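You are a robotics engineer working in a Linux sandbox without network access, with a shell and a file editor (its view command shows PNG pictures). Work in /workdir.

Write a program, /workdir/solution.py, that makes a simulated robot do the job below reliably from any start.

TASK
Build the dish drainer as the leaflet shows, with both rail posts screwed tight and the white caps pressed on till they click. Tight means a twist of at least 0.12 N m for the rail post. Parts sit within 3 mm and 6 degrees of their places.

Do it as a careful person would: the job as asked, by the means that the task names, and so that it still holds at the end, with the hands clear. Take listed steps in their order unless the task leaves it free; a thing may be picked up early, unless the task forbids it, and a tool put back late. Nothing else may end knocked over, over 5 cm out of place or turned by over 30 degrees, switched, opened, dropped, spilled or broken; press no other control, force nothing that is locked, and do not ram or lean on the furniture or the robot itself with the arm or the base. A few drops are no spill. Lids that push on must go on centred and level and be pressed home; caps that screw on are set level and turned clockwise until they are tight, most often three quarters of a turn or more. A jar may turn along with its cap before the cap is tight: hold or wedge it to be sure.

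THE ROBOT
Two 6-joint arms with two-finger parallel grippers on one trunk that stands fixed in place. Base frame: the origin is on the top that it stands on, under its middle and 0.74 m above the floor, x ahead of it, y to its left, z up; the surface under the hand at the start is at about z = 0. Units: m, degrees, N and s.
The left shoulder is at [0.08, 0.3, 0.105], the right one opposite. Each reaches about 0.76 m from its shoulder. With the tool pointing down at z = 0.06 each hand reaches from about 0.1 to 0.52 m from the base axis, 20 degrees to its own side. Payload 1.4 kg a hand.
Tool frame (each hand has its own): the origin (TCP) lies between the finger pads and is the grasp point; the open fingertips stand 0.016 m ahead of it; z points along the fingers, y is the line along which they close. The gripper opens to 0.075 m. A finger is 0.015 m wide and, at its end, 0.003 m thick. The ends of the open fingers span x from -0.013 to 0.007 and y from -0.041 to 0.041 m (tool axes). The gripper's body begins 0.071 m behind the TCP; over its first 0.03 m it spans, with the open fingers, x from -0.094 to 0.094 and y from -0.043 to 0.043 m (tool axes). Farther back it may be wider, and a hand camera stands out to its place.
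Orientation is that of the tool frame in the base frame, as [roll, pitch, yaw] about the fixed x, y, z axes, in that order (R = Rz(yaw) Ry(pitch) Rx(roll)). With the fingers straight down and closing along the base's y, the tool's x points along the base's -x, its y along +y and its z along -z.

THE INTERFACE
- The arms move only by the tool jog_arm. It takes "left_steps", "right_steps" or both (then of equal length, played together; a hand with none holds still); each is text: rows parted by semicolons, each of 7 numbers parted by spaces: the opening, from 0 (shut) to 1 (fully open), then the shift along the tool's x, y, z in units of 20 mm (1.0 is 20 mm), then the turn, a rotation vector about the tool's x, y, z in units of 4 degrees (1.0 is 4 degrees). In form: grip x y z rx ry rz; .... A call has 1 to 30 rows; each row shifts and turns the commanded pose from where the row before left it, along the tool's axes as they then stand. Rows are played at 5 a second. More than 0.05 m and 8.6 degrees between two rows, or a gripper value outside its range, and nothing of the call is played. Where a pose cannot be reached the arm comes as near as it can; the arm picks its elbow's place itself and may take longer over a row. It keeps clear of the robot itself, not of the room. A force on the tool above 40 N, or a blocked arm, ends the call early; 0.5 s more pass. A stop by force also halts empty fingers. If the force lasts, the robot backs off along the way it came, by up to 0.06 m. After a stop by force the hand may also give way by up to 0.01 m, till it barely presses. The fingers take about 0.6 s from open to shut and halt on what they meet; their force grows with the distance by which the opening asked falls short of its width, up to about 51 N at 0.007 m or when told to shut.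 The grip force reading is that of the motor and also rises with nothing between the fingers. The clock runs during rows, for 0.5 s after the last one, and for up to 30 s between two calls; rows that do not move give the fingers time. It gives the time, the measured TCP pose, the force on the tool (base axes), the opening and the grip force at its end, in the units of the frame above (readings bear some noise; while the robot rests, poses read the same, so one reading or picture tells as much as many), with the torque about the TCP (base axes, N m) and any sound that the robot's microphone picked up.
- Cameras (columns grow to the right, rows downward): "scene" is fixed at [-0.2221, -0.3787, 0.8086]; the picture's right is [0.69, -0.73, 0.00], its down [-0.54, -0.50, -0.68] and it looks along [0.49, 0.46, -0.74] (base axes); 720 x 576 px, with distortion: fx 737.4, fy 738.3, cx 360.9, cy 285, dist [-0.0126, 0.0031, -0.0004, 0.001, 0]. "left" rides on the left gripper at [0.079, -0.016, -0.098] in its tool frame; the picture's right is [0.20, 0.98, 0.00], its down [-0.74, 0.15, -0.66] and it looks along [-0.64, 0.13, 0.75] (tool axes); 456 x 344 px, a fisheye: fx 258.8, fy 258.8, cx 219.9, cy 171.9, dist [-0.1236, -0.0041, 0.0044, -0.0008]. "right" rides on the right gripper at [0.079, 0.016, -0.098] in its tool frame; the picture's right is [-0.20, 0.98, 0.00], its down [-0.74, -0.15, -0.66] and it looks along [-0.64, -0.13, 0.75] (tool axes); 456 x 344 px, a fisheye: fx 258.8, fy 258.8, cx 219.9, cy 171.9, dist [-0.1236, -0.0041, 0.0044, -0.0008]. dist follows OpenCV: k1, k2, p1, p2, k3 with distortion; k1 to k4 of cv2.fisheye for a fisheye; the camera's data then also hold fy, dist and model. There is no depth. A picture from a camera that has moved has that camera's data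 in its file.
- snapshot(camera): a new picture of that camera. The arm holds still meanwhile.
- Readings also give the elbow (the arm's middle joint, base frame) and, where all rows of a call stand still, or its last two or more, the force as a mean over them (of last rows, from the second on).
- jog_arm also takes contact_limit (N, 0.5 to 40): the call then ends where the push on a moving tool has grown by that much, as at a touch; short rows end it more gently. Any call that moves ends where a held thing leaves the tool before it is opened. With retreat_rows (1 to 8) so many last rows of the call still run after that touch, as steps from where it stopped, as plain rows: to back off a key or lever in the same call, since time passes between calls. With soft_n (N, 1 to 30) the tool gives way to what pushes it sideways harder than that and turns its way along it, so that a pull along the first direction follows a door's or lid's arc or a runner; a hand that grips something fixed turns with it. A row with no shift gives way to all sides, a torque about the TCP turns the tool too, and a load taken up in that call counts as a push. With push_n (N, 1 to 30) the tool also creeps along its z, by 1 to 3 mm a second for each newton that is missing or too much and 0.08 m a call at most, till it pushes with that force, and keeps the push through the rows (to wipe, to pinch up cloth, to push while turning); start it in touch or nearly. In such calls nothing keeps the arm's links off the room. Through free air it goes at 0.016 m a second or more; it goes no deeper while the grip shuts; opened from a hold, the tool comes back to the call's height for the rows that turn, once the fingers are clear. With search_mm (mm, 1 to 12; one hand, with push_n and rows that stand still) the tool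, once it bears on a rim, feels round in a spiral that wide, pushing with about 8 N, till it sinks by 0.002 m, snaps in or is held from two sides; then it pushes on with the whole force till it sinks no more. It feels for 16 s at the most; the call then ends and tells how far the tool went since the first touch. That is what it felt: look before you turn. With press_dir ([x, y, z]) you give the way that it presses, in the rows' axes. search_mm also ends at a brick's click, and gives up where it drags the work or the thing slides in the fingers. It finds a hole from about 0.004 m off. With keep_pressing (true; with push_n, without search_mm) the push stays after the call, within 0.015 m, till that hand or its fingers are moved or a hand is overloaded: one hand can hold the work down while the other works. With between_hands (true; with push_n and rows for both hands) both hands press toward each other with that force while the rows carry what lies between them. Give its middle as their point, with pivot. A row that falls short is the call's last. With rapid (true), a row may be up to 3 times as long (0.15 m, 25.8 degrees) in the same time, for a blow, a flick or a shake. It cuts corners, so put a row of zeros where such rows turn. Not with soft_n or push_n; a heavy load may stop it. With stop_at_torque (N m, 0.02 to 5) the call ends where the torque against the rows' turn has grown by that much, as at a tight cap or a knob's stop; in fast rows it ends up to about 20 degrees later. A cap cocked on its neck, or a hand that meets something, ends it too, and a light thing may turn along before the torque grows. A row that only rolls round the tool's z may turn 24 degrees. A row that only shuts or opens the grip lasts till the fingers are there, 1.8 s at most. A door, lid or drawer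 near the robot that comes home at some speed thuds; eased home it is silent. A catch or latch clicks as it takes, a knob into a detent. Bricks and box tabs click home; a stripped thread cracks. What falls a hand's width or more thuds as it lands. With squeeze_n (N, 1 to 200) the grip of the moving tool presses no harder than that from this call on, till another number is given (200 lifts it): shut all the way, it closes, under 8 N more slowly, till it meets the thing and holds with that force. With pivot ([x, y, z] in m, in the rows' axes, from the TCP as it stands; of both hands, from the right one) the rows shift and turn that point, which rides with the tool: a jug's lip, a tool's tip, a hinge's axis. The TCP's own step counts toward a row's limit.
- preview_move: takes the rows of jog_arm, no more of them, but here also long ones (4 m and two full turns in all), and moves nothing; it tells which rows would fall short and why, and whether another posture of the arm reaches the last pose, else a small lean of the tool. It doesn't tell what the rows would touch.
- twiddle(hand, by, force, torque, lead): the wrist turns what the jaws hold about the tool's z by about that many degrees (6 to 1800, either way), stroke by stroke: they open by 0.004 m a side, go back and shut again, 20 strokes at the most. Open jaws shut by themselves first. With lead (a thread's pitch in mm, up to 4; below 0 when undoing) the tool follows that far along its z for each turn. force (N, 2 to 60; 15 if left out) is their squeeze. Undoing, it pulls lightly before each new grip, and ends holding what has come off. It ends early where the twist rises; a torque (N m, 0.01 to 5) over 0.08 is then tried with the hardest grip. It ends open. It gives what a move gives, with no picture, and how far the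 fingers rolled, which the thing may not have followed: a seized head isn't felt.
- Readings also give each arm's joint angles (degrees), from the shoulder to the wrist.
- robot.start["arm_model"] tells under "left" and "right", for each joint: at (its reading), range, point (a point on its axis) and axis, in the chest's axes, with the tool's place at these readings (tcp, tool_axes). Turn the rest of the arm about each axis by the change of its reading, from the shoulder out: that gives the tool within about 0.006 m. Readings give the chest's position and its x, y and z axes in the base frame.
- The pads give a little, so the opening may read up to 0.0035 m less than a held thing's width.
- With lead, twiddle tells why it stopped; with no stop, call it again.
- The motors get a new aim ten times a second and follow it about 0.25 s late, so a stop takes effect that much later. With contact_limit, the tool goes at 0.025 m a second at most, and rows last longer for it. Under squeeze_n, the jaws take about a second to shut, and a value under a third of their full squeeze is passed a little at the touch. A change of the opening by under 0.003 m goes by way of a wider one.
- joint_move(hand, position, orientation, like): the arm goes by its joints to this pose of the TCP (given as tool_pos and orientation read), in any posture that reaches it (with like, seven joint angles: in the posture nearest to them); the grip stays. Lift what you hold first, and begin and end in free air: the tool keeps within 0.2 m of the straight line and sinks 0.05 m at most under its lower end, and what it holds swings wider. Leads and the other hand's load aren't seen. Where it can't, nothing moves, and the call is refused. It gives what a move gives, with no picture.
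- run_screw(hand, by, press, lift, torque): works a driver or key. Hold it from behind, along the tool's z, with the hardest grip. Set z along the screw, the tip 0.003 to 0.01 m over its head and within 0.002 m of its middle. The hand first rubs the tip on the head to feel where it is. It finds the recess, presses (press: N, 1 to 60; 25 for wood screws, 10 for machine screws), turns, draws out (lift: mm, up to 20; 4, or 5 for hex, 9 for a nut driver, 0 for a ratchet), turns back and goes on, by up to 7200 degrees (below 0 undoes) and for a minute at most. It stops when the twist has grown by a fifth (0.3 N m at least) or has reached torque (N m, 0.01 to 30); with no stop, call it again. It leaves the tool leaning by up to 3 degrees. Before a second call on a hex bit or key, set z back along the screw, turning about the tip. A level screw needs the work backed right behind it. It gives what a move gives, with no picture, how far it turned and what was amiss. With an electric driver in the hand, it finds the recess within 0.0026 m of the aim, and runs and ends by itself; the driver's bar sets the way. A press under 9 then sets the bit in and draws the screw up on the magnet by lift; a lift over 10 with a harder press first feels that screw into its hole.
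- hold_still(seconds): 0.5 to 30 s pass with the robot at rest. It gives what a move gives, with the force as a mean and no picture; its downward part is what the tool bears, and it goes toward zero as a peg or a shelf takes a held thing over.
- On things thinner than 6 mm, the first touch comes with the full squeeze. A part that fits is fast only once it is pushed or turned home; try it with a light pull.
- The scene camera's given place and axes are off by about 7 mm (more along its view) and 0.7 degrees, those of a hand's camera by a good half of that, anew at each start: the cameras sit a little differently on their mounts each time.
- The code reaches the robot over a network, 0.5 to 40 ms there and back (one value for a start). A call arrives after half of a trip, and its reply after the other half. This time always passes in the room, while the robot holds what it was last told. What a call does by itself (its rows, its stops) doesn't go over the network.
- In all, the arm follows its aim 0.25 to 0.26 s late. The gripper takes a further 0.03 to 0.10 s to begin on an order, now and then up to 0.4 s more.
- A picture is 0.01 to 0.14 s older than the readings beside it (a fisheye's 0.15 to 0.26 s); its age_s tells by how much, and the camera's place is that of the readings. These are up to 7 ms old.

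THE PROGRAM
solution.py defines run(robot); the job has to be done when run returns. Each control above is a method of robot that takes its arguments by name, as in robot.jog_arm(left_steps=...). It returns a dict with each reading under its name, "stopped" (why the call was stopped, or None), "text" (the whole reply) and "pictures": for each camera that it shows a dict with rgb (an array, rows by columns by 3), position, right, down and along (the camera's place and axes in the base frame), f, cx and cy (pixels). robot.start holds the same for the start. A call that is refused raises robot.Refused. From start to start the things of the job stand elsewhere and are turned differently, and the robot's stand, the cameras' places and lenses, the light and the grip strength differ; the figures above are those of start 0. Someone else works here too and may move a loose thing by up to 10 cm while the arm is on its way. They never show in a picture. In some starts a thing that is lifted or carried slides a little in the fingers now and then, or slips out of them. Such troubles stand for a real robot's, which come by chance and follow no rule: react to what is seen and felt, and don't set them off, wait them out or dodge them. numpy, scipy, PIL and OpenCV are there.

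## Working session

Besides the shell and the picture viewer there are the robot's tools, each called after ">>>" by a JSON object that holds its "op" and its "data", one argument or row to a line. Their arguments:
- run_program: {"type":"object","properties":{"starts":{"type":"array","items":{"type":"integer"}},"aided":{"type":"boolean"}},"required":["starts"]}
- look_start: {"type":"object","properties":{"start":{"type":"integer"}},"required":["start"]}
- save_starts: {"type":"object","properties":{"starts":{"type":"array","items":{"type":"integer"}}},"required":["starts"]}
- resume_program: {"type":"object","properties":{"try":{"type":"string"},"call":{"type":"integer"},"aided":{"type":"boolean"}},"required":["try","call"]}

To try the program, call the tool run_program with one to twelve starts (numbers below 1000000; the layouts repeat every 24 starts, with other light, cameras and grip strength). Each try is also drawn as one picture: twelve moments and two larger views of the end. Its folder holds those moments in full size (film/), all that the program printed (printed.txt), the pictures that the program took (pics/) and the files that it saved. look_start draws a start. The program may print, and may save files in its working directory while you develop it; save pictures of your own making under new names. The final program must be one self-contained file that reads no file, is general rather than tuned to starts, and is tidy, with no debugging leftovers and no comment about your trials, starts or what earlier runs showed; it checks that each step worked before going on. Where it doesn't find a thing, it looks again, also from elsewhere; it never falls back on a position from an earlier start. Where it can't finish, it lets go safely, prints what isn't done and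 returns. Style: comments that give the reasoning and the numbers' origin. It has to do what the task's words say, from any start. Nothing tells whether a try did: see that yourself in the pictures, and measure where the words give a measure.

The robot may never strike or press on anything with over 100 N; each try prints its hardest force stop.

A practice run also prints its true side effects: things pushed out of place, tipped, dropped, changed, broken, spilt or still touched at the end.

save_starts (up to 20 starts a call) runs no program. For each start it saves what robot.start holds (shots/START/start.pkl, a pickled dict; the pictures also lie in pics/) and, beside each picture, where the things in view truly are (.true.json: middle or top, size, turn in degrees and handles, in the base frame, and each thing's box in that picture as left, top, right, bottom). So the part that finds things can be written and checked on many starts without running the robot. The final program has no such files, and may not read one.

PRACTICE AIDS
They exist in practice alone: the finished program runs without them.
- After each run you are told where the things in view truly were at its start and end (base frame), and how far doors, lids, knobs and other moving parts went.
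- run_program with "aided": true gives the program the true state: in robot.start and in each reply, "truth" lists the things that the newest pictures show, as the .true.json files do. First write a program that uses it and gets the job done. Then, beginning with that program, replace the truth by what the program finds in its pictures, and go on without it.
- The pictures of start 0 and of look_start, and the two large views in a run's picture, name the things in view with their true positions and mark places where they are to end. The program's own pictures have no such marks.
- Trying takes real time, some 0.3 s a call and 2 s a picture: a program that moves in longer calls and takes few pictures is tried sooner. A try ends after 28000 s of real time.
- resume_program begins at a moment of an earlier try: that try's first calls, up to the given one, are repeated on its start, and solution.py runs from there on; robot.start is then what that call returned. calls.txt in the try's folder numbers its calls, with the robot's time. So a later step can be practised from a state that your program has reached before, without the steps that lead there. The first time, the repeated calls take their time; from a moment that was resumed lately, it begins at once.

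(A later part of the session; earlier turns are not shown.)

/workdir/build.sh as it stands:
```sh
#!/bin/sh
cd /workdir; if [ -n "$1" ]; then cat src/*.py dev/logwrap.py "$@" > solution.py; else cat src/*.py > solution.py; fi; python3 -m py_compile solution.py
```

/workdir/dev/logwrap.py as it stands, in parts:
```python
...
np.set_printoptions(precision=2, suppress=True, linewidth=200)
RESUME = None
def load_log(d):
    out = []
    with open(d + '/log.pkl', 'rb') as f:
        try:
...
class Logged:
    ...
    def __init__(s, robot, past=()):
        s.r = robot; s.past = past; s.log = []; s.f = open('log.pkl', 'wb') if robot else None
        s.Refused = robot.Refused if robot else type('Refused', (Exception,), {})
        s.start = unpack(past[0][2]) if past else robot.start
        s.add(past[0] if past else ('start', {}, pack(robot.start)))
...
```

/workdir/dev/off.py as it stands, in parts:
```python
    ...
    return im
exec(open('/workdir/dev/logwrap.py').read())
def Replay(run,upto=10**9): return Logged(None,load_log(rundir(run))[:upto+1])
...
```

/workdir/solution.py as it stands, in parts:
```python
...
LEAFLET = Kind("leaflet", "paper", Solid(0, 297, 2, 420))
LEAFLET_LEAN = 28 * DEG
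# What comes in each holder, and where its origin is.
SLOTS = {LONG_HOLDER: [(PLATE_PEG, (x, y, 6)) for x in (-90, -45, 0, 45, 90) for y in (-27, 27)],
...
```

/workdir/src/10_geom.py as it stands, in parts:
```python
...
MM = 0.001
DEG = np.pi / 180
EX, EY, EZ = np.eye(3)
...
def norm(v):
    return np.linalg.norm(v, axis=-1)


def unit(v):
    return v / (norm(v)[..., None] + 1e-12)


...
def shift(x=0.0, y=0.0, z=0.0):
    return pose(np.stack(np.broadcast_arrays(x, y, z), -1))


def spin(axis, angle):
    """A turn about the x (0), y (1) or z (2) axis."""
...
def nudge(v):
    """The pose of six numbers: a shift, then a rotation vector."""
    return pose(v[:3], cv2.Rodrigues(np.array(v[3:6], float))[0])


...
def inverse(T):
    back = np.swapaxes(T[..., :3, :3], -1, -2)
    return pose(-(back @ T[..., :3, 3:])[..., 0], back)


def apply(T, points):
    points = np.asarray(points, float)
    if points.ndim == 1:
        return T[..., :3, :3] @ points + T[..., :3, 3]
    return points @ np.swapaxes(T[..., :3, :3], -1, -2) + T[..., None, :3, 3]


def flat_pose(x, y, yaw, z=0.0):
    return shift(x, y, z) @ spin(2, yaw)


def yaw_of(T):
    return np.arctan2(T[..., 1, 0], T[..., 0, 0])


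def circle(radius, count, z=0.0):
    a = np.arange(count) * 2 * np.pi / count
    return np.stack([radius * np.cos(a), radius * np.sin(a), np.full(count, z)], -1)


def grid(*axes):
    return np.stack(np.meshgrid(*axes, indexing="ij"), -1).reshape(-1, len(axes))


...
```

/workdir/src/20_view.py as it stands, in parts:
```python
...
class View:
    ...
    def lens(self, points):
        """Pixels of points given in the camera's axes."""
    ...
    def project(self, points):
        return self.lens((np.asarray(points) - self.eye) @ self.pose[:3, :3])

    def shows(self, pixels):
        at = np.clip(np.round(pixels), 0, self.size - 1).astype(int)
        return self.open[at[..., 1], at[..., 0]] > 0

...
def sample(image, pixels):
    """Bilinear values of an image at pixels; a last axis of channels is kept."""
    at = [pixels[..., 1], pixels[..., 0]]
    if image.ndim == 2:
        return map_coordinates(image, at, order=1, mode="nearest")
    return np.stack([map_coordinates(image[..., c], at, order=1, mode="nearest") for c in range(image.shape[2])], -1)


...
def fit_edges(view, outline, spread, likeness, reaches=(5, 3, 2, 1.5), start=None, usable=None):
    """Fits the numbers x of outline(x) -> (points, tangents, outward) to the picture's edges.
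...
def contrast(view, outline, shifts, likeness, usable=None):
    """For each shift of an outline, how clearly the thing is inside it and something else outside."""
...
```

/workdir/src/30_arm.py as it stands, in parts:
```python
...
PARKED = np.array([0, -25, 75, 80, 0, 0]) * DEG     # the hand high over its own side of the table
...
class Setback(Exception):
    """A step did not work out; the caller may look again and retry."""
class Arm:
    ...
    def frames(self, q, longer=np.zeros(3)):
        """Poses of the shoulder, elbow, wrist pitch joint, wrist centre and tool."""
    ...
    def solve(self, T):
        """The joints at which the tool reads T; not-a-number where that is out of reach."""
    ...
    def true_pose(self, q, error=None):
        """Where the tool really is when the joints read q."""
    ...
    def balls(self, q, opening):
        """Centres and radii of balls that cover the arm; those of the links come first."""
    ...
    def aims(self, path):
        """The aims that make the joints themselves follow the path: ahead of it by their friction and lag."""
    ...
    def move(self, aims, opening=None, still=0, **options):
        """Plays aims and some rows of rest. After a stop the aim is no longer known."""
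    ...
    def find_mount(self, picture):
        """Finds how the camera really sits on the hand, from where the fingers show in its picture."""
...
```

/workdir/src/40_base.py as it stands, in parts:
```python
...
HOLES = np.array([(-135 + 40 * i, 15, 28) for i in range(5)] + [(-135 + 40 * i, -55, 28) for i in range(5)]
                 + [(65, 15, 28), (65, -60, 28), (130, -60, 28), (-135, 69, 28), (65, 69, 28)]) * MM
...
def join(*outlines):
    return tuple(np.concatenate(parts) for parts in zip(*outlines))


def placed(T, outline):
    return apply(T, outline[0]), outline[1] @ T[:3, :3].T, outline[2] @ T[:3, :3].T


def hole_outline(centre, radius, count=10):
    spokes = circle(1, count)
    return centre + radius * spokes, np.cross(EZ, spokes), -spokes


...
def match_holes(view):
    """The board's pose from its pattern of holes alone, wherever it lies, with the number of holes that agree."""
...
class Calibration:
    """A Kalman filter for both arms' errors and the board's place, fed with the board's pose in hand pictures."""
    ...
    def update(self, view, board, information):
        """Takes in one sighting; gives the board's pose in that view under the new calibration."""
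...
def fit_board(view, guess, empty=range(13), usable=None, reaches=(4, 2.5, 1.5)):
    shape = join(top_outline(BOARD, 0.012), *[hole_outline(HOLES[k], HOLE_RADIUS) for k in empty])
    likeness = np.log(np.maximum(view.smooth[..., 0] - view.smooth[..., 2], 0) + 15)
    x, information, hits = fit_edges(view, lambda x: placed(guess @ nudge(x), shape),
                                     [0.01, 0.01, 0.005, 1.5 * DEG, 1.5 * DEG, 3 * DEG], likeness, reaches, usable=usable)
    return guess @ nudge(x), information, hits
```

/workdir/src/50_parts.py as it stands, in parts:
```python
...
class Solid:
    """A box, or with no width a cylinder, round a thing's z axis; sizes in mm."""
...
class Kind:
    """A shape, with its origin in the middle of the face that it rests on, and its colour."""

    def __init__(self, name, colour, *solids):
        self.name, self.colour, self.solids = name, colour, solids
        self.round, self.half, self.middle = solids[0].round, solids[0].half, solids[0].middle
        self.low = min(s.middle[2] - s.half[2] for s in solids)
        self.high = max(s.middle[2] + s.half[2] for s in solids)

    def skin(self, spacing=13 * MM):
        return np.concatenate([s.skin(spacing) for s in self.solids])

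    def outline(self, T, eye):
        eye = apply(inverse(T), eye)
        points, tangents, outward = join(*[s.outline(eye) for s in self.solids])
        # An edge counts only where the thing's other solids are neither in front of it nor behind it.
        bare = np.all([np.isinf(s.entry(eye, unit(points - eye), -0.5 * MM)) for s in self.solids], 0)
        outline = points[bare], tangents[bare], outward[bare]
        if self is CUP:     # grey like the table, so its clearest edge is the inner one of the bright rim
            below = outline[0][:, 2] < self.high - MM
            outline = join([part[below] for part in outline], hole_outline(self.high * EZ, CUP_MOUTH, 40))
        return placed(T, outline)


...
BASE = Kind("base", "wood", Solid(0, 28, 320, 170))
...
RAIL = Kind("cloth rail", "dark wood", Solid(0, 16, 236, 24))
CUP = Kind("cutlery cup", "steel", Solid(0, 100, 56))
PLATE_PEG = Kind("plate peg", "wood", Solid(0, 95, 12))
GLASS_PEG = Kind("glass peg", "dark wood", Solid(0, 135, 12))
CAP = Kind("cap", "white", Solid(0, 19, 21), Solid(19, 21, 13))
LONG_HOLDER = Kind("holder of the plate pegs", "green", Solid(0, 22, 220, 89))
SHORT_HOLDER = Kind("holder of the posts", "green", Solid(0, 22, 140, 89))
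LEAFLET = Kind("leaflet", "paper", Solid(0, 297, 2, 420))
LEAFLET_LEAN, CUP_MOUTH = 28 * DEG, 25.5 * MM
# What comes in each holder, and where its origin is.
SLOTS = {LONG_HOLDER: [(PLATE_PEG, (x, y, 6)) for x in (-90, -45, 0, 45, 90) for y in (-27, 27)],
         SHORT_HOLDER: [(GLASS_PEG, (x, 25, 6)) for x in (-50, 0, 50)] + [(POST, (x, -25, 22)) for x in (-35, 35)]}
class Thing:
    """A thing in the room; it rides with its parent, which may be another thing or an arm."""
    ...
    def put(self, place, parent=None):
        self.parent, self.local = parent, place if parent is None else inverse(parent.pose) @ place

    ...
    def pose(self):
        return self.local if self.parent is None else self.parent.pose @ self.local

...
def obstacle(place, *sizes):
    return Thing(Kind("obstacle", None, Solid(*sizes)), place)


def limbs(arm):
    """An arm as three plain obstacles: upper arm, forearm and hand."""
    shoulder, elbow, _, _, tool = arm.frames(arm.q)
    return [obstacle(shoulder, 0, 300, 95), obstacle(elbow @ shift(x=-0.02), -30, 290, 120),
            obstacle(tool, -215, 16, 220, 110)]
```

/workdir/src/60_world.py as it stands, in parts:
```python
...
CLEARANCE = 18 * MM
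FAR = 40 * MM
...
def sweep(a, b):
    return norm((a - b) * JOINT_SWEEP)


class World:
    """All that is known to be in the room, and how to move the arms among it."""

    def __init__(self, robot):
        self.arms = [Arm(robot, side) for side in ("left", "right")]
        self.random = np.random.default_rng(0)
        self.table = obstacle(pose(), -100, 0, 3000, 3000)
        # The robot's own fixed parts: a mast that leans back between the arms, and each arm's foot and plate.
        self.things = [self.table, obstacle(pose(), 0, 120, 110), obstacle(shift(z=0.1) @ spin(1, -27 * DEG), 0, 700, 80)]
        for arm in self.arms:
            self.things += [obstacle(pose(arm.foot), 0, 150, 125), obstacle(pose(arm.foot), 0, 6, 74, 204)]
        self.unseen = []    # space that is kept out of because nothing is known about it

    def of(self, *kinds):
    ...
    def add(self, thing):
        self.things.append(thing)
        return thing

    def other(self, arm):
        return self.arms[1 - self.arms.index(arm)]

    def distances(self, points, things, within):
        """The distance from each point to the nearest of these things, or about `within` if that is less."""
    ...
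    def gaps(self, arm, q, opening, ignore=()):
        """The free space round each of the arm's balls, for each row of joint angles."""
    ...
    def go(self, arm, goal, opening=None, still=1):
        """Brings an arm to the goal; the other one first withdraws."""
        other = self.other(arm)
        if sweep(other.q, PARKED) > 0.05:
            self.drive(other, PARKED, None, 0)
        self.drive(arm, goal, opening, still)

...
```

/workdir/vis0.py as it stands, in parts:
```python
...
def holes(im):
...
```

View /workdir/v/m.png

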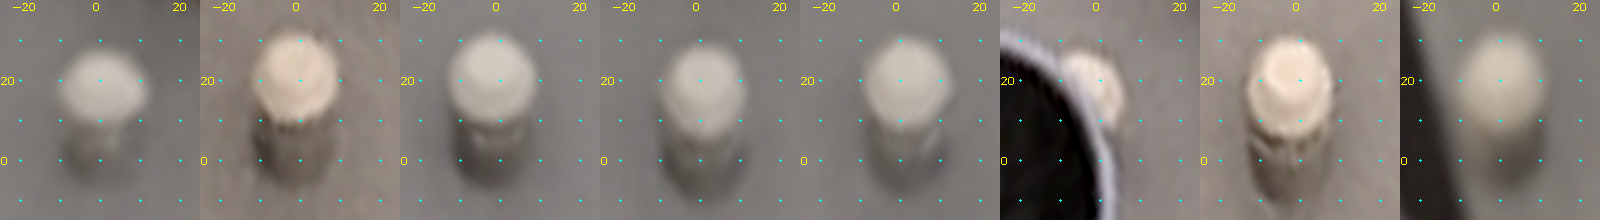

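```bash
cd /workdir && python3 - <<'E'
p='/workdir/src/50_parts.py';s=open(p).read()
s=s.replace('''    """A shape, with its origin in the middle of the face that it rests on, and its colour."""

    def __init__(self, name, colour, *solids):
        self.name, self.colour, self.solids = name, colour, solids
''','''    """A shape, with its origin in the middle of the face that it rests on, and its colour.

    Things whose sides look as grey as the table have a ring (height, radius) on top that stands out.
    """

    def __init__(self, name, colour, *solids, ring=None):
        self.name, self.colour, self.solids, self.ring = name, colour, solids, ring
''')
s=s.replace('''        if self is CUP:     # grey like the table, so its clearest edge is the inner one of the bright rim
            below = outline[0][:, 2] < self.high - MM
            outline = join([part[below] for part in outline], hole_outline(self.high * EZ, CUP_MOUTH, 40))
''','''        if self.ring and unit(eye)[2] > 0.3:
            (z, radius), spokes = np.array(self.ring) * MM, circle(1, 32)
            sides = (outline[0][:, 2] < z - MM) & whole
            outline = join([part[sides] for part in outline], (radius * spokes + z * EZ, np.cross(EZ, spokes), spokes))
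''').replace("def outline(self, T, eye):","def outline(self, T, eye, whole=True):")
s=s.replace('Solid(0, 100, 56))','Solid(0, 100, 56), ring=(100, 25.5))').replace('Solid(0, 19, 21), Solid(19, 21, 13))','Solid(0, 18, 21), Solid(18, 21, 13), ring=(18, 10.5))')
s=s.replace("LEAFLET_LEAN, CUP_MOUTH = 28 * DEG, 25.5 * MM\n","LEAFLET_LEAN = 28 * DEG\n")
open(p,'w').write(s)
E
cat > src/70_find.py <<'E'


# ---------------------------------------------------------------- looking

LOOK_OPENING = 30 * MM
# The part of the table that the hands can work on, and the grain of maps of it.
WORK_AREA, CELL = np.array([(-0.15, 0.63), (-0.45, 0.63)]), 2.5 * MM
# How far a thing may be from where it is expected: shifts, then turns, in base axes.
UPRIGHT = np.array([10 * MM, 10 * MM, 0.3 * MM, 0.2 * DEG, 0.2 * DEG, 5 * DEG])
FALLEN = np.array([10 * MM, 10 * MM, 6 * MM, 8 * DEG, 8 * DEG, 8 * DEG])


def ramp(values, low, high):
    return np.clip((values - low) / (high - low), 0, 1)


class Eyes:
    """Chooses where to look from, keeps the pictures, and finds things in them."""

    def __init__(self, world, pictures):
        self.world, self.views, self.calibration = world, [], None
        self.stances, self.windows, self.grey = {}, {}, {}
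        for arm in world.arms:
            q = world.random.uniform([-110, -45, 35, -10, -55, -105], [110, 60, 150, 82, 55, 105], (40000, 6)) * DEG
            q = q[(arm.frames(q)[-1] @ arm.mount)[:, 2, 2] < -0.45]
            centres, radii = arm.balls(q, LOOK_OPENING)
            self.stances[arm] = q[(world.distances(centres, world.unseen, 0.1) - radii).min(1) > CLEARANCE + 5 * MM]
            self.windows[arm] = arm.view(pictures[arm.side], LOOK_OPENING)

    def look(self, arm):
        view = arm.look()
        view.limbs = limbs(self.world.other(arm)) + limbs(arm)[:2]
        self.views.append(view)
        return view

    def prospects(self, arm, points):
        """The arm's free stances, and how well (0 to 1) each of them shows each point."""
        q = self.stances[arm]
        q = q[self.world.gaps(arm, q, LOOK_OPENING).min(1) > CLEARANCE + 5 * MM]
        cameras, window = arm.true_pose(q) @ arm.mount, self.windows[arm]
        local = apply(inverse(cameras), points)
        # From 0.25 m straight above, a pixel is about a millimetre, which is enough for any part.
        sharpness = 0.25 ** 2 * (cameras[:, None, 2, 3] - points[:, 2]) / norm(local) ** 3
        return q, np.sqrt(np.clip(sharpness, 0, 1)) * window.shows(window.lens(local))

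    def tour(self, arms, points, count):
        """Takes the pictures that together show the points best, from stances unlike the recent ones."""
        offers = {arm: self.prospects(arm, points) for arm in arms}
        need, chosen = np.ones(len(points)), {arm: [] for arm in arms}
        for _ in range(count):
            ranked = []
            for arm, (q, quality) in offers.items():
                earlier = np.array([PARKED] + chosen[arm] + [view.q for view in self.views[-20:] if view.arm is arm])
                novelty = np.minimum(sweep(q[:, None], earlier).min(1) / 0.18, 1)
                for k in np.argsort(-novelty * (quality @ need))[:12]:
                    eye = (arm.true_pose(q[k]) @ arm.mount)[:3, 3]
                    clear = self.world.depths(eye, unit(points - eye), self.world.things) > norm(points - eye) - 0.04
                    ranked.append((novelty[k] * (quality[k] * clear) @ need, arm, q[k], quality[k] * clear))
            _, arm, q, shown = max(ranked, key=lambda offer: offer[0])
            chosen[arm].append(q)
            need = need * (1 - 0.65 * shown)
        views = []
        for arm, stances in chosen.items():
            while stances:
                self.world.go(arm, stances.pop(sweep(np.array(stances), arm.q).argmin()), LOOK_OPENING, still=2)
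                views.append(self.look(arm))
        return views

    def calibrate(self, views):
        """Learns the arms' errors and the base's place from those pictures that show its pattern of holes."""
        sightings = [(view, *match_holes(view)) for view in views]
        sightings = sorted([(view, inverse(view.pose) @ T, T, count) for view, T, count in sightings if count >= 7],
                           key=lambda sighting: -sighting[3])

        def agreeing(place):
            return [s for s in sightings if norm(apply(s[2], HOLES) - apply(place, HOLES)).max() < 0.08]

        if not sightings:
            return 0
        sightings = max((agreeing(s[2]) for s in sightings), key=len)
        if self.calibration is None:
            self.calibration = Calibration(self.world.arms, sightings[0][2])
        for view, relative, _, _ in sightings:
            self.calibration.update(view, *fit_board(view, view.pose @ relative)[:2])
        for view in self.views:
            view.pose = view.arm.true_pose(view.q) @ view.arm.mount
        return len(sightings)

    def balance(self):
        """Takes each camera's colour of the grey table, which fills most of the space near the robot."""
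        points = grid(np.arange(0, 0.25, 0.01), np.arange(-0.2, 0.2, 0.01), [0.0])
        for arm in self.world.arms:
            spots = [(view, view.project(points)) for view in self.views if view.arm is arm]
            self.grey[arm] = np.median(np.concatenate([sample(v.smooth, at)[v.shows(at)] for v, at in spots]), 0)

    def likeness(self, view, colour):
        """How much each pixel has a colour, from 0 to 1.

        Logarithms of ratios to the table's grey do not change with the light: red over blue is about 0.5 on
        both woods, 0.13 on paper and 0.05 on the caps; green over red is 0.2 on the holders.
        """
        red, green, blue = cv2.split(np.log((view.smooth + 4) / (self.grey[view.arm] + 4)).astype(np.float32))
        patch = np.ones((5, 5))
        if colour in ("wood", "dark wood"):
            return ramp(red - blue, 0.12, 0.45)
        if colour == "green":
            return ramp(green - red, 0.03, 0.16) * ramp(green - blue, 0.02, 0.08)
        if colour == "white":
            return ramp(blue, -0.4, 0.8)
        if colour == "steel":
            return ramp(cv2.morphologyEx(green, cv2.MORPH_TOPHAT, patch), 0.05, 0.4) * ramp(red - blue, 0.35, 0.2)
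        busy = ramp(cv2.morphologyEx(green, cv2.MORPH_GRADIENT, patch), 0.12, 0.25)
        return cv2.morphologyEx(np.maximum(busy, ramp(green, -0.6, -0.9)), cv2.MORPH_CLOSE, np.ones((13, 13)))

    def in_sight(self, view, points, ignore=(), swell=1.5 * MM):
        things = [thing for thing in self.world.things if thing is not self.world.table and thing not in ignore]
        depths = self.world.depths(view.eye, unit(points - view.eye), things + view.limbs, swell)
        return view.shows(view.project(points)) & (depths > norm(points - view.eye))

    def top_view(self, views, colour, z):
        """A map of the work area at height z: how much the pictures agree on the colour there."""
        xs, ys = [np.arange(low, high, 4 * CELL) + 1.5 * CELL for low, high in WORK_AREA]
        points, total, weights = grid(xs, ys, [z]), 0, 0.05

        def fine(values):
            return cv2.resize(values.reshape(len(xs), len(ys), -1).astype(np.float32), None, fx=4, fy=4)

        for view in views:
            rays, pixels = points - view.eye, view.project(points)
            weight = np.clip(0.25 ** 2 * -rays[:, 2] / norm(rays) ** 3, 0, 1) * view.shows(pixels)
            weight[weight > 0] *= self.in_sight(view, points[weight > 0], swell=4 * MM)
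            total = total + fine(weight) * cv2.remap(self.likeness(view, colour), fine(pixels), None, cv2.INTER_LINEAR)
            weights = weights + fine(weight)
        return total / weights

    def guesses(self, kind, rest, views, count):
        """The likeliest poses of a thing that rests so: its cross-section is slid and turned over the top view."""
        middle = apply(rest, kind.middle)[2]
        picture = self.top_view(views, kind.colour, middle + 0.97 * kind.half[2] * abs(rest[2, 2]))
        cells = int(norm(kind.half) / CELL) + 5
        section = grid(*[np.arange(-cells, cells + 1) * CELL] * 2, [middle])
        yaws = np.arange(0, 1 if kind.round and abs(rest[2, 2]) > 0.9 else 180, 4) * DEG
        scores = []
        for yaw in yaws:
            distance = kind.solids[0].distance(apply(inverse(spin(2, yaw) @ rest), section)).reshape(2 * cells + 1, -1)
            if kind is CUP:
                distance = np.abs(distance + MM) - 3 * MM
            inside, band = distance < 0, (distance > 2 * MM) & (distance < 10 * MM)
            kernel = inside / inside.sum() - band / band.sum()
            scores.append(cv2.filter2D(picture, -1, kernel, borderType=cv2.BORDER_REPLICATE))
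        best, turns, found = np.max(scores, 0), np.argmax(scores, 0), []
        for _ in range(count):
            i, j = np.unravel_index(best.argmax(), best.shape)
            found.append((best[i, j], flat_pose(*(WORK_AREA[:, 0] + np.array([i, j]) * CELL), yaws[turns[i, j]]) @ rest))
            cv2.circle(best, (int(j), int(i)), 8, -1.0, -1)
        return found

    def fit(self, thing, views, search, spread=UPRIGHT, plain=False):
        """The thing's pose by its outline in these pictures, searched so far round its expected place.

        Also gives the share of the outline in sight that edges confirm. With plain, edges of any colour count.
        """
        T, kind, plain, jobs = thing.pose, thing.kind, plain or thing.kind is CUP, []
        for view in views:
            outline = kind.outline(T, view.eye, plain)
            usable = self.in_sight(view, outline[0], [thing])
            if usable.mean() > 0.25:
                jobs.append((view, [part[usable] for part in outline], None if plain else self.likeness(view, kind.colour)))
        if not jobs:
            return T, 0.0
        steps = np.linspace(-search, search, 2 * min(int(search / (1.2 * MM)), 15) + 1)
        shifts = grid(steps, steps, [0.0])
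        scores = sum(contrast(view, outline, shifts, likeness) for view, outline, likeness in jobs)
        start = pose(shifts[(scores * (1 - 0.15 * norm(shifts) / search)).argmax()])
        pivot = pose(T[:3, 3] if abs(T[2, 2]) > 0.8 else thing.middle)

        def moved(x):
            return start @ pivot @ nudge(x) @ inverse(pivot)

        # Each picture's own pose is good to a millimetre or two, which limits its say.
        doubt = np.diag([1.5 * MM] * 3 + [0.5 * DEG] * 3) ** 2
        weights, total, confirmed = 0, 0, 0
        for view, outline, likeness in jobs:
            x, information, hits = fit_edges(view, lambda y: placed(moved(y), outline), spread, likeness)
            weight = np.linalg.inv(np.linalg.inv(information + np.diag(spread ** -2)) + doubt) * (hits.sum() + 0.01) ** 2
            weights, total, confirmed = weights + weight, total + weight @ x, confirmed + hits.sum()
        return moved(np.linalg.solve(weights, total)) @ T, confirmed / (3 + sum(len(job[1][0]) for job in jobs))
E
cat > src/75_survey.py <<'E'


# ---------------------------------------------------------------- taking stock

class Survey:
    """Finds the things of the job and enters them in the world."""

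    def __init__(self, world, eyes):
        self.world, self.eyes, self.base = world, eyes, None
        cells = grid(*[np.arange(low + 0.06, high, 0.04) for low, high in WORK_AREA], [0.0])
        cells[::2, 2] = CUP.high
        self.cells = cells

    def first_look(self):
        world, eyes = self.world, self.eyes
        if not any(eyes.calibrate(eyes.tour(world.arms, self.cells, count)) for count in (10, 6)):
            raise Setback("the base is nowhere to be seen")
        self.base = world.add(Thing(BASE, eyes.calibration.board))
        for arm in world.arms:
            if not any(eyes.calibrate(eyes.tour([arm], apply(self.base.pose, HOLES), 4)) > 1 for _ in range(2)):
                raise Setback(f"the {arm.side} camera does not make out the base")
        self.base.put(eyes.calibration.board)
        eyes.balance()
        self.find_leaflet(eyes.views)
        for kind in (LONG_HOLDER, SHORT_HOLDER, RAIL, CUP, CAP, CAP, CAP):
            self.find(kind, eyes.views)
        self.find_clutter(eyes.views)

    def find_leaflet(self, views):
        """The leaflet stands somewhere close behind the base, as a tent."""
        x, y = self.base.pose[:2, 3]
        leaflet = self.world.add(Thing(LEAFLET, shift(x + 0.14, y) @ spin(1, LEAFLET_LEAN)))
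        for search in (0.1, 0.01):
            place, support = self.eyes.fit(leaflet, views, search)
            leaflet.put(place)
        trace('leaflet', place[:3, 3], yaw_of(place) / DEG, support)
        self.world.add(obstacle(place @ shift(z=LEAFLET.high) @ spin(1, -2 * LEAFLET_LEAN), -297, -8, 2, 410))

    def find(self, kind, views):
        best = (0, None)
        for score, place in self.eyes.guesses(kind, pose(), views, 1 if kind in SLOTS else 4):
            thing = Thing(kind, place)
            if kind in SLOTS:
                return self.fill(thing, views) if score > 0.25 else None
            place, support = self.eyes.fit(thing, views, 5 * MM)
            trace('  guess', kind.name, score, support, place[:2, 3] * 1000)
            if support > max(best[0], 0.65):
                best = support, Thing(kind, place)
        return best[1] and self.world.add(best[1])

    def fill(self, holder, views):
        """Enters a holder with those of its parts that show in it, trying it both ways round."""
        world, trials = self.world, []
        holder.put(self.eyes.fit(holder, views, 8 * MM)[0])
        for turn in (0, np.pi)[:1 + (holder.kind is SHORT_HOLDER)]:
            parts = [Thing(kind, holder.pose @ spin(2, turn) @ pose(np.array(at) * MM), holder) for kind, at in SLOTS[holder.kind]]
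            world.things += [holder] + parts
            holder.put(self.eyes.fit(holder, views, 4 * MM)[0])
            trials.append(([self.eyes.fit(part, views, 2 * MM)[1] for part in parts], parts))
            del world.things[-len(parts) - 1:]
            trace('  holder', holder.pose[:2, 3] * 1000, yaw_of(holder.pose) / DEG, np.array(trials[-1][0]))
        supports, parts = max(trials, key=lambda trial: sum(trial[0]))
        world.things += [holder] + [part for part, support in zip(parts, supports) if support > 0.3]
        return holder

    def find_clutter(self, views):
        """Whatever else stands on the table becomes an obstacle: blobs that no picture sees the bare table through."""
        solid = self.eyes.top_view(views, "anything", 0.05) > 0.7
        self.dbg = self.eyes.top_view(views, "anything", 0.05)
        depth = distance_transform_edt(np.pad(solid, 1))[1:-1, 1:-1] * CELL
        known = [thing for thing in self.world.things if thing is not self.world.table]
        while depth.max() > 12 * MM:
            i, j = np.unravel_index(depth.argmax(), depth.shape)
            place, radius = shift(*(WORK_AREA[:, 0] + np.array([i, j]) * CELL)), min(depth[i, j], 0.04)
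            cv2.circle(depth, (int(j), int(i)), int(1.7 * radius / CELL), 0.0, -1)
            if self.world.distances(place[:3, 3] + np.outer([0.01, 0.1], EZ), known, FAR).min() > 0.8 * radius:
                self.world.add(obstacle(place, 0, 100, 2 * radius / MM + 6))
E
python3 - <<'E'
p='/workdir/src/60_world.py';s=open(p).read()
s=s.replace('''        self.unseen = []    # space that is kept out of because nothing is known about it
''','''        # Space that the arms keep out of until they have looked: all that is lower than the tallest part,
        # the far side where the leaflet stands, and all to the left of where the left arm starts.
        self.unseen = [obstacle(pose(), 0, 165, 3000, 3000), wall(0.39),
                       obstacle(shift(x=0.39) @ spin(1, LEAFLET_LEAN) @ shift(x=0.2), 0, 300, 400, 3000)]
''').replace('''class World:''','''def wall(y):
    return obstacle(shift(y=y + 0.5), 0, 2000, 3000, 1000)


class World:''')
open(p,'w').write(s)
p='/workdir/dev/logwrap.py';s=open(p).read()
s=s.replace("RESUME = None\n","""RESUME = None
ROBOT = []
def trace(*a): print('[%d]' % (len(ROBOT[-1].log) - 1) if ROBOT else '', *['%.2f' % x if isinstance(x, (float, np.floating)) else x for x in a])
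""").replace("s.r = robot; s.past = past;","ROBOT.append(s); s.r = robot; s.past = past;")
open(p,'w').write(s)
E
cat > dev/s1.py <<'E'
G={}
def main(robot):
    w=World(robot)
    for a in w.arms:
        print(a.find_mount(robot.start['pictures'][a.side]))
        a.move(a.aims(np.linspace(a.q,PARKED,11)[1:]))
    e=Eyes(w,robot.start['pictures']);s=Survey(w,e);G.update(w=w,e=e,s=s);s.first_look()
E
./build.sh dev/s1.py
```

```text
(no output)
```

>>> {"op": "run_program", "data": {
  "starts": [8,9,11,16,22,23],
  "aided": true
}}

```text
start 8: the program ran to its end; ended at 84 s after 45 calls; force stops 0; side effects: none; picture: runs/017_start8/film.png
truly, at the start (base frame, m): drainer base middle [0.346, 0.171, 0.014], turned -91.0 degrees; plate peg middle [0.259, 0.492, 0.054], turned -70.0 degrees; plate peg middle [0.301, 0.507, 0.054], turned -70.0 degrees; plate peg middle [0.344, 0.522, 0.054], turned -70.0 degrees; plate peg middle [0.386, 0.537, 0.054], turned -70.0 degrees; plate peg middle [0.428, 0.552, 0.054], turned -70.0 degrees; plate peg middle [0.277, 0.441, 0.054], turned -70.0 degrees; plate peg middle [0.319, 0.456, 0.054], turned -70.0 degrees; plate peg middle [0.362, 0.471, 0.054], turned -70.0 degrees; plate peg middle [0.404, 0.486, 0.054], turned -70.0 degrees; plate peg middle [0.446, 0.502, 0.054], turned -70.0 degrees; glass peg middle [0.355, -0.071, 0.074], turned -96.0 degrees; glass peg middle [0.405, -0.076, 0.074], turned -96.0 degrees; glass peg middle [0.455, -0.081, 0.074], turned -96.0 degrees; cloth rail middle [0.173, 0.373, 0.008], turned -92.0 degrees; cutlery cup middle [0.107, -0.076, 0.05], turned 165.0 degrees
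truly, at the end (base frame, m): drainer base middle [0.346, 0.171, 0.014], turned -91.0 degrees; plate peg middle [0.259, 0.492, 0.054], turned -70.0 degrees; plate peg middle [0.301, 0.507, 0.054], turned -70.0 degrees; plate peg middle [0.344, 0.522, 0.054], turned -70.0 degrees; plate peg middle [0.386, 0.537, 0.054], turned -70.0 degrees; plate peg middle [0.428, 0.552, 0.054], turned -70.0 degrees; plate peg middle [0.277, 0.441, 0.054], turned -70.0 degrees; plate peg middle [0.319, 0.456, 0.054], turned -70.0 degrees; plate peg middle [0.362, 0.471, 0.054], turned -70.0 degrees; plate peg middle [0.404, 0.486, 0.054], turned -70.0 degrees; plate peg middle [0.446, 0.502, 0.054], turned -70.0 degrees; glass peg middle [0.355, -0.071, 0.074], turned -96.0 degrees; glass peg middle [0.405, -0.076, 0.074], turned -96.0 degrees; glass peg middle [0.455, -0.081, 0.074], turned -96.0 degrees; cloth rail middle [0.173, 0.373, 0.008], turned -92.0 degrees; cutlery cup middle [0.107, -0.076, 0.05], turned 165.0 degrees

start 9: the program ran to its end; ended at 81 s after 44 calls; force stops 0; side effects: none; picture: runs/017_start9/film.png
truly, at the start (base frame, m): drainer base middle [0.368, 0.114, 0.014], turned -93.0 degrees; plate peg middle [0.235, 0.414, 0.054], turned -99.0 degrees; plate peg middle [0.279, 0.407, 0.054], turned -99.0 degrees; plate peg middle [0.324, 0.4, 0.054], turned -99.0 degrees; plate peg middle [0.368, 0.394, 0.054], turned -99.0 degrees; plate peg middle [0.413, 0.387, 0.054], turned -99.0 degrees; plate peg middle [0.226, 0.36, 0.054], turned -99.0 degrees; plate peg middle [0.271, 0.354, 0.054], turned -99.0 degrees; plate peg middle [0.315, 0.347, 0.054], turned -99.0 degrees; plate peg middle [0.36, 0.34, 0.054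], turned -99.0 degrees; plate peg middle [0.4, 0.338, 0.054], turned -99.0 degrees; glass peg middle [0.336, -0.109, 0.074], turned -92.0 degrees; glass peg middle [0.386, -0.111, 0.074], turned -92.0 degrees; glass peg middle [0.436, -0.113, 0.074], turned -92.0 degrees; cloth rail middle [0.164, 0.099, 0.008], turned -86.0 degrees; cutlery cup middle [0.54, -0.183, 0.05], turned 109.0 degrees
truly, at the end (base frame, m): drainer base middle [0.368, 0.114, 0.014], turned -93.0 degrees; plate peg middle [0.235, 0.414, 0.054], turned -99.0 degrees; plate peg middle [0.279, 0.407, 0.054], turned -99.0 degrees; plate peg middle [0.324, 0.4, 0.054], turned -99.0 degrees; plate peg middle [0.368, 0.394, 0.054], turned -99.0 degrees; plate peg middle [0.413, 0.387, 0.054], turned -99.0 degrees; plate peg middle [0.226, 0.36, 0.054], turned -99.0 degrees; plate peg middle [0.271, 0.354, 0.054], turned -99.0 degrees; plate peg middle [0.315, 0.347, 0.054], turned -99.0 degrees; plate peg middle [0.36, 0.34, 0.054], turned -99.0 degrees; plate peg middle [0.4, 0.338, 0.054], turned -99.0 degrees; glass peg middle [0.336, -0.109, 0.074], turned -92.0 degrees; glass peg middle [0.386, -0.111, 0.074], turned -92.0 degrees; glass peg middle [0.436, -0.113, 0.074], turned -92.0 degrees; cloth rail middle [0.164, 0.099, 0.008], turned -86.0 degrees; cutlery cup middle [0.54, -0.183, 0.05], turned 109.0 degrees

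start 11: the program ran to its end; ended at 77 s after 44 calls; force stops 0; side effects: none; picture: runs/017_start11/film.png
truly, at the start (base frame, m): drainer base middle [0.363, 0.072, 0.014], turned -85.0 degrees; plate peg middle [0.227, 0.35, 0.054], turned -70.0 degrees; plate peg middle [0.269, 0.366, 0.054], turned -70.0 degrees; plate peg middle [0.312, 0.381, 0.054], turned -70.0 degrees; plate peg middle [0.354, 0.397, 0.054], turned -70.0 degrees; plate peg middle [0.396, 0.412, 0.054], turned -70.0 degrees; plate peg middle [0.246, 0.3, 0.054], turned -70.0 degrees; plate peg middle [0.288, 0.315, 0.054], turned -70.0 degrees; plate peg middle [0.33, 0.33, 0.054], turned -70.0 degrees; plate peg middle [0.373, 0.346, 0.054], turned -70.0 degrees; plate peg middle [0.415, 0.361, 0.054], turned -70.0 degrees; glass peg middle [0.322, -0.181, 0.074], turned -71.0 degrees; glass peg middle [0.37, -0.164, 0.074], turned -71.0 degrees; glass peg middle [0.417, -0.148, 0.074], turned -71.0 degrees; cloth rail middle [0.133, 0.294, 0.008], turned 90.0 degrees; cutlery cup middle [0.185, -0.098, 0.05], turned 131.0 degrees
truly, at the end (base frame, m): drainer base middle [0.363, 0.072, 0.014], turned -85.0 degrees; plate peg middle [0.227, 0.35, 0.054], turned -70.0 degrees; plate peg middle [0.269, 0.366, 0.054], turned -70.0 degrees; plate peg middle [0.312, 0.381, 0.054], turned -70.0 degrees; plate peg middle [0.354, 0.397, 0.054], turned -70.0 degrees; plate peg middle [0.396, 0.412, 0.054], turned -70.0 degrees; plate peg middle [0.246, 0.3, 0.054], turned -70.0 degrees; plate peg middle [0.288, 0.315, 0.054], turned -70.0 degrees; plate peg middle [0.33, 0.33, 0.054], turned -70.0 degrees; plate peg middle [0.373, 0.346, 0.054], turned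 -70.0 degrees; plate peg middle [0.415, 0.361, 0.054], turned -70.0 degrees; glass peg middle [0.322, -0.181, 0.074], turned -71.0 degrees; glass peg middle [0.37, -0.164, 0.074], turned -71.0 degrees; glass peg middle [0.417, -0.148, 0.074], turned -71.0 degrees; cloth rail middle [0.133, 0.294, 0.008], turned 90.0 degrees; cutlery cup middle [0.185, -0.098, 0.05], turned 131.0 degrees

start 16: the program ran to its end; ended at 69 s after 43 calls; force stops 0; side effects: none; picture: runs/017_start16/film.png
truly, at the start (base frame, m): drainer base middle [0.36, 0.192, 0.014], turned -92.0 degrees; plate peg middle [0.16, 0.522, 0.054], turned -108.0 degrees; plate peg middle [0.202, 0.508, 0.054], turned -108.0 degrees; plate peg middle [0.288, 0.48, 0.054], turned -108.0 degrees; plate peg middle [0.33, 0.465, 0.054], turned -108.0 degrees; plate peg middle [0.143, 0.471, 0.054], turned -108.0 degrees; plate peg middle [0.228, 0.443, 0.054], turned -108.0 degrees; plate peg middle [0.271, 0.428, 0.054], turned -108.0 degrees; plate peg middle [0.313, 0.414, 0.054], turned -108.0 degrees; glass peg middle [0.308, -0.051, 0.074], turned -83.0 degrees; glass peg middle [0.358, -0.045, 0.074], turned -83.0 degrees; glass peg middle [0.407, -0.038, 0.074], turned -83.0 degrees; cloth rail middle [0.216, 0.193, 0.008], turned -99.0 degrees; cutlery cup middle [0.101, 0.044, 0.05], turned 80.0 degrees; peg cap middle [0.134, 0.211, 0.011], turned 177.0 degrees; peg cap middle [0.22, -0.119, 0.011], turned -113.0 degrees
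truly, at the end (base frame, m): drainer base middle [0.36, 0.192, 0.014], turned -92.0 degrees; plate peg middle [0.16, 0.522, 0.054], turned -108.0 degrees; plate peg middle [0.202, 0.508, 0.054], turned -108.0 degrees; plate peg middle [0.245, 0.494, 0.054], turned -108.0 degrees; plate peg middle [0.288, 0.48, 0.054], turned -108.0 degrees; plate peg middle [0.33, 0.465, 0.054], turned -108.0 degrees; plate peg middle [0.143, 0.471, 0.054], turned -108.0 degrees; plate peg middle [0.185, 0.457, 0.054], turned -108.0 degrees; plate peg middle [0.228, 0.443, 0.054], turned -108.0 degrees; plate peg middle [0.271, 0.428, 0.054], turned -108.0 degrees; plate peg middle [0.313, 0.414, 0.054], turned -108.0 degrees; glass peg middle [0.308, -0.051, 0.074], turned -83.0 degrees; glass peg middle [0.358, -0.045, 0.074], turned -83.0 degrees; glass peg middle [0.407, -0.038, 0.074], turned -83.0 degrees; cloth rail middle [0.216, 0.193, 0.008], turned -99.0 degrees; cutlery cup middle [0.101, 0.044, 0.05], turned 80.0 degrees

start 22: the program ran to its end; ended at 74 s after 43 calls; force stops 0; side effects: none; picture: runs/017_start22/film.png
truly, at the start (base frame, m): drainer base middle [0.373, 0.025, 0.014], turned 87.0 degrees; plate peg middle [0.185, 0.336, 0.054], turned -73.0 degrees; plate peg middle [0.228, 0.349, 0.054], turned -73.0 degrees; plate peg middle [0.271, 0.362, 0.054], turned -73.0 degrees; plate peg middle [0.314, 0.376, 0.054], turned -73.0 degrees; plate peg middle [0.357, 0.389, 0.054], turned -73.0 degrees; plate peg middle [0.2, 0.284, 0.054], turned -73.0 degrees; plate peg middle [0.243, 0.298, 0.054], turned -73.0 degrees; plate peg middle [0.286, 0.311, 0.054], turned -73.0 degrees; plate peg middle [0.329, 0.324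, 0.054], turned -73.0 degrees; plate peg middle [0.372, 0.337, 0.054], turned -73.0 degrees; glass peg middle [0.315, -0.191, 0.074], turned -102.0 degrees; glass peg middle [0.364, -0.201, 0.074], turned -102.0 degrees; glass peg middle [0.413, -0.212, 0.074], turned -102.0 degrees; cloth rail middle [0.239, 0.1, 0.008], turned -84.0 degrees; cutlery cup middle [0.143, -0.114, 0.05], turned 140.0 degrees
truly, at the end (base frame, m): drainer base middle [0.373, 0.025, 0.014], turned 87.0 degrees; plate peg middle [0.185, 0.336, 0.054], turned -73.0 degrees; plate peg middle [0.228, 0.349, 0.054], turned -73.0 degrees; plate peg middle [0.271, 0.362, 0.054], turned -73.0 degrees; plate peg middle [0.314, 0.376, 0.054], turned -73.0 degrees; plate peg middle [0.357, 0.389, 0.054], turned -73.0 degrees; plate peg middle [0.2, 0.284, 0.054], turned -73.0 degrees; plate peg middle [0.243, 0.298, 0.054], turned -73.0 degrees; plate peg middle [0.286, 0.311, 0.054], turned -73.0 degrees; plate peg middle [0.329, 0.324, 0.054], turned -73.0 degrees; plate peg middle [0.372, 0.337, 0.054], turned -73.0 degrees; glass peg middle [0.315, -0.191, 0.074], turned -102.0 degrees; glass peg middle [0.364, -0.201, 0.074], turned -102.0 degrees; glass peg middle [0.413, -0.212, 0.074], turned -102.0 degrees; cloth rail middle [0.239, 0.1, 0.008], turned -84.0 degrees; cutlery cup middle [0.143, -0.114, 0.05], turned 140.0 degrees

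start 23: the program ran to its end; ended at 87 s after 45 calls; force stops 0; side effects: none; picture: runs/017_start23/film.png
truly, at the start (base frame, m): drainer base middle [0.364, 0.119, 0.014], turned 91.0 degrees; plate peg middle [0.326, 0.41, 0.054], turned -92.0 degrees; plate peg middle [0.371, 0.408, 0.054], turned -92.0 degrees; plate peg middle [0.415, 0.406, 0.054], turned -92.0 degrees; plate peg middle [0.46, 0.404, 0.054], turned -92.0 degrees; plate peg middle [0.505, 0.403, 0.054], turned -92.0 degrees; plate peg middle [0.323, 0.356, 0.054], turned -92.0 degrees; plate peg middle [0.368, 0.354, 0.054], turned -92.0 degrees; plate peg middle [0.413, 0.352, 0.054], turned -92.0 degrees; plate peg middle [0.458, 0.35, 0.054], turned -92.0 degrees; plate peg middle [0.503, 0.349, 0.054], turned -92.0 degrees; glass peg middle [0.279, -0.135, 0.074], turned -105.0 degrees; glass peg middle [0.327, -0.148, 0.074], turned -105.0 degrees; glass peg middle [0.375, -0.16, 0.074], turned -105.0 degrees; cloth rail middle [0.136, 0.113, 0.008], turned -74.0 degrees; cutlery cup middle [0.165, -0.196, 0.05], turned -66.0 degrees
truly, at the end (base frame, m): drainer base middle [0.364, 0.119, 0.014], turned 91.0 degrees; plate peg middle [0.326, 0.41, 0.054], turned -92.0 degrees; plate peg middle [0.371, 0.408, 0.054], turned -92.0 degrees; plate peg middle [0.415, 0.406, 0.054], turned -92.0 degrees; plate peg middle [0.46, 0.404, 0.054], turned -92.0 degrees; plate peg middle [0.505, 0.403, 0.054], turned -92.0 degrees; plate peg middle [0.323, 0.356, 0.054], turned -92.0 degrees; plate peg middle [0.368, 0.354, 0.054], turned -92.0 degrees; plate peg middle [0.413, 0.352, 0.054], turned -92.0 degrees; plate peg middle [0.458, 0.35, 0.054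], turned -92.0 degrees; plate peg middle [0.503, 0.349, 0.054], turned -92.0 degrees; glass peg middle [0.279, -0.135, 0.074], turned -105.0 degrees; glass peg middle [0.327, -0.148, 0.074], turned -105.0 degrees; glass peg middle [0.375, -0.16, 0.074], turned -105.0 degrees; cloth rail middle [0.136, 0.113, 0.008], turned -74.0 degrees; cutlery cup middle [0.165, -0.196, 0.05], turned -66.0 degrees
```

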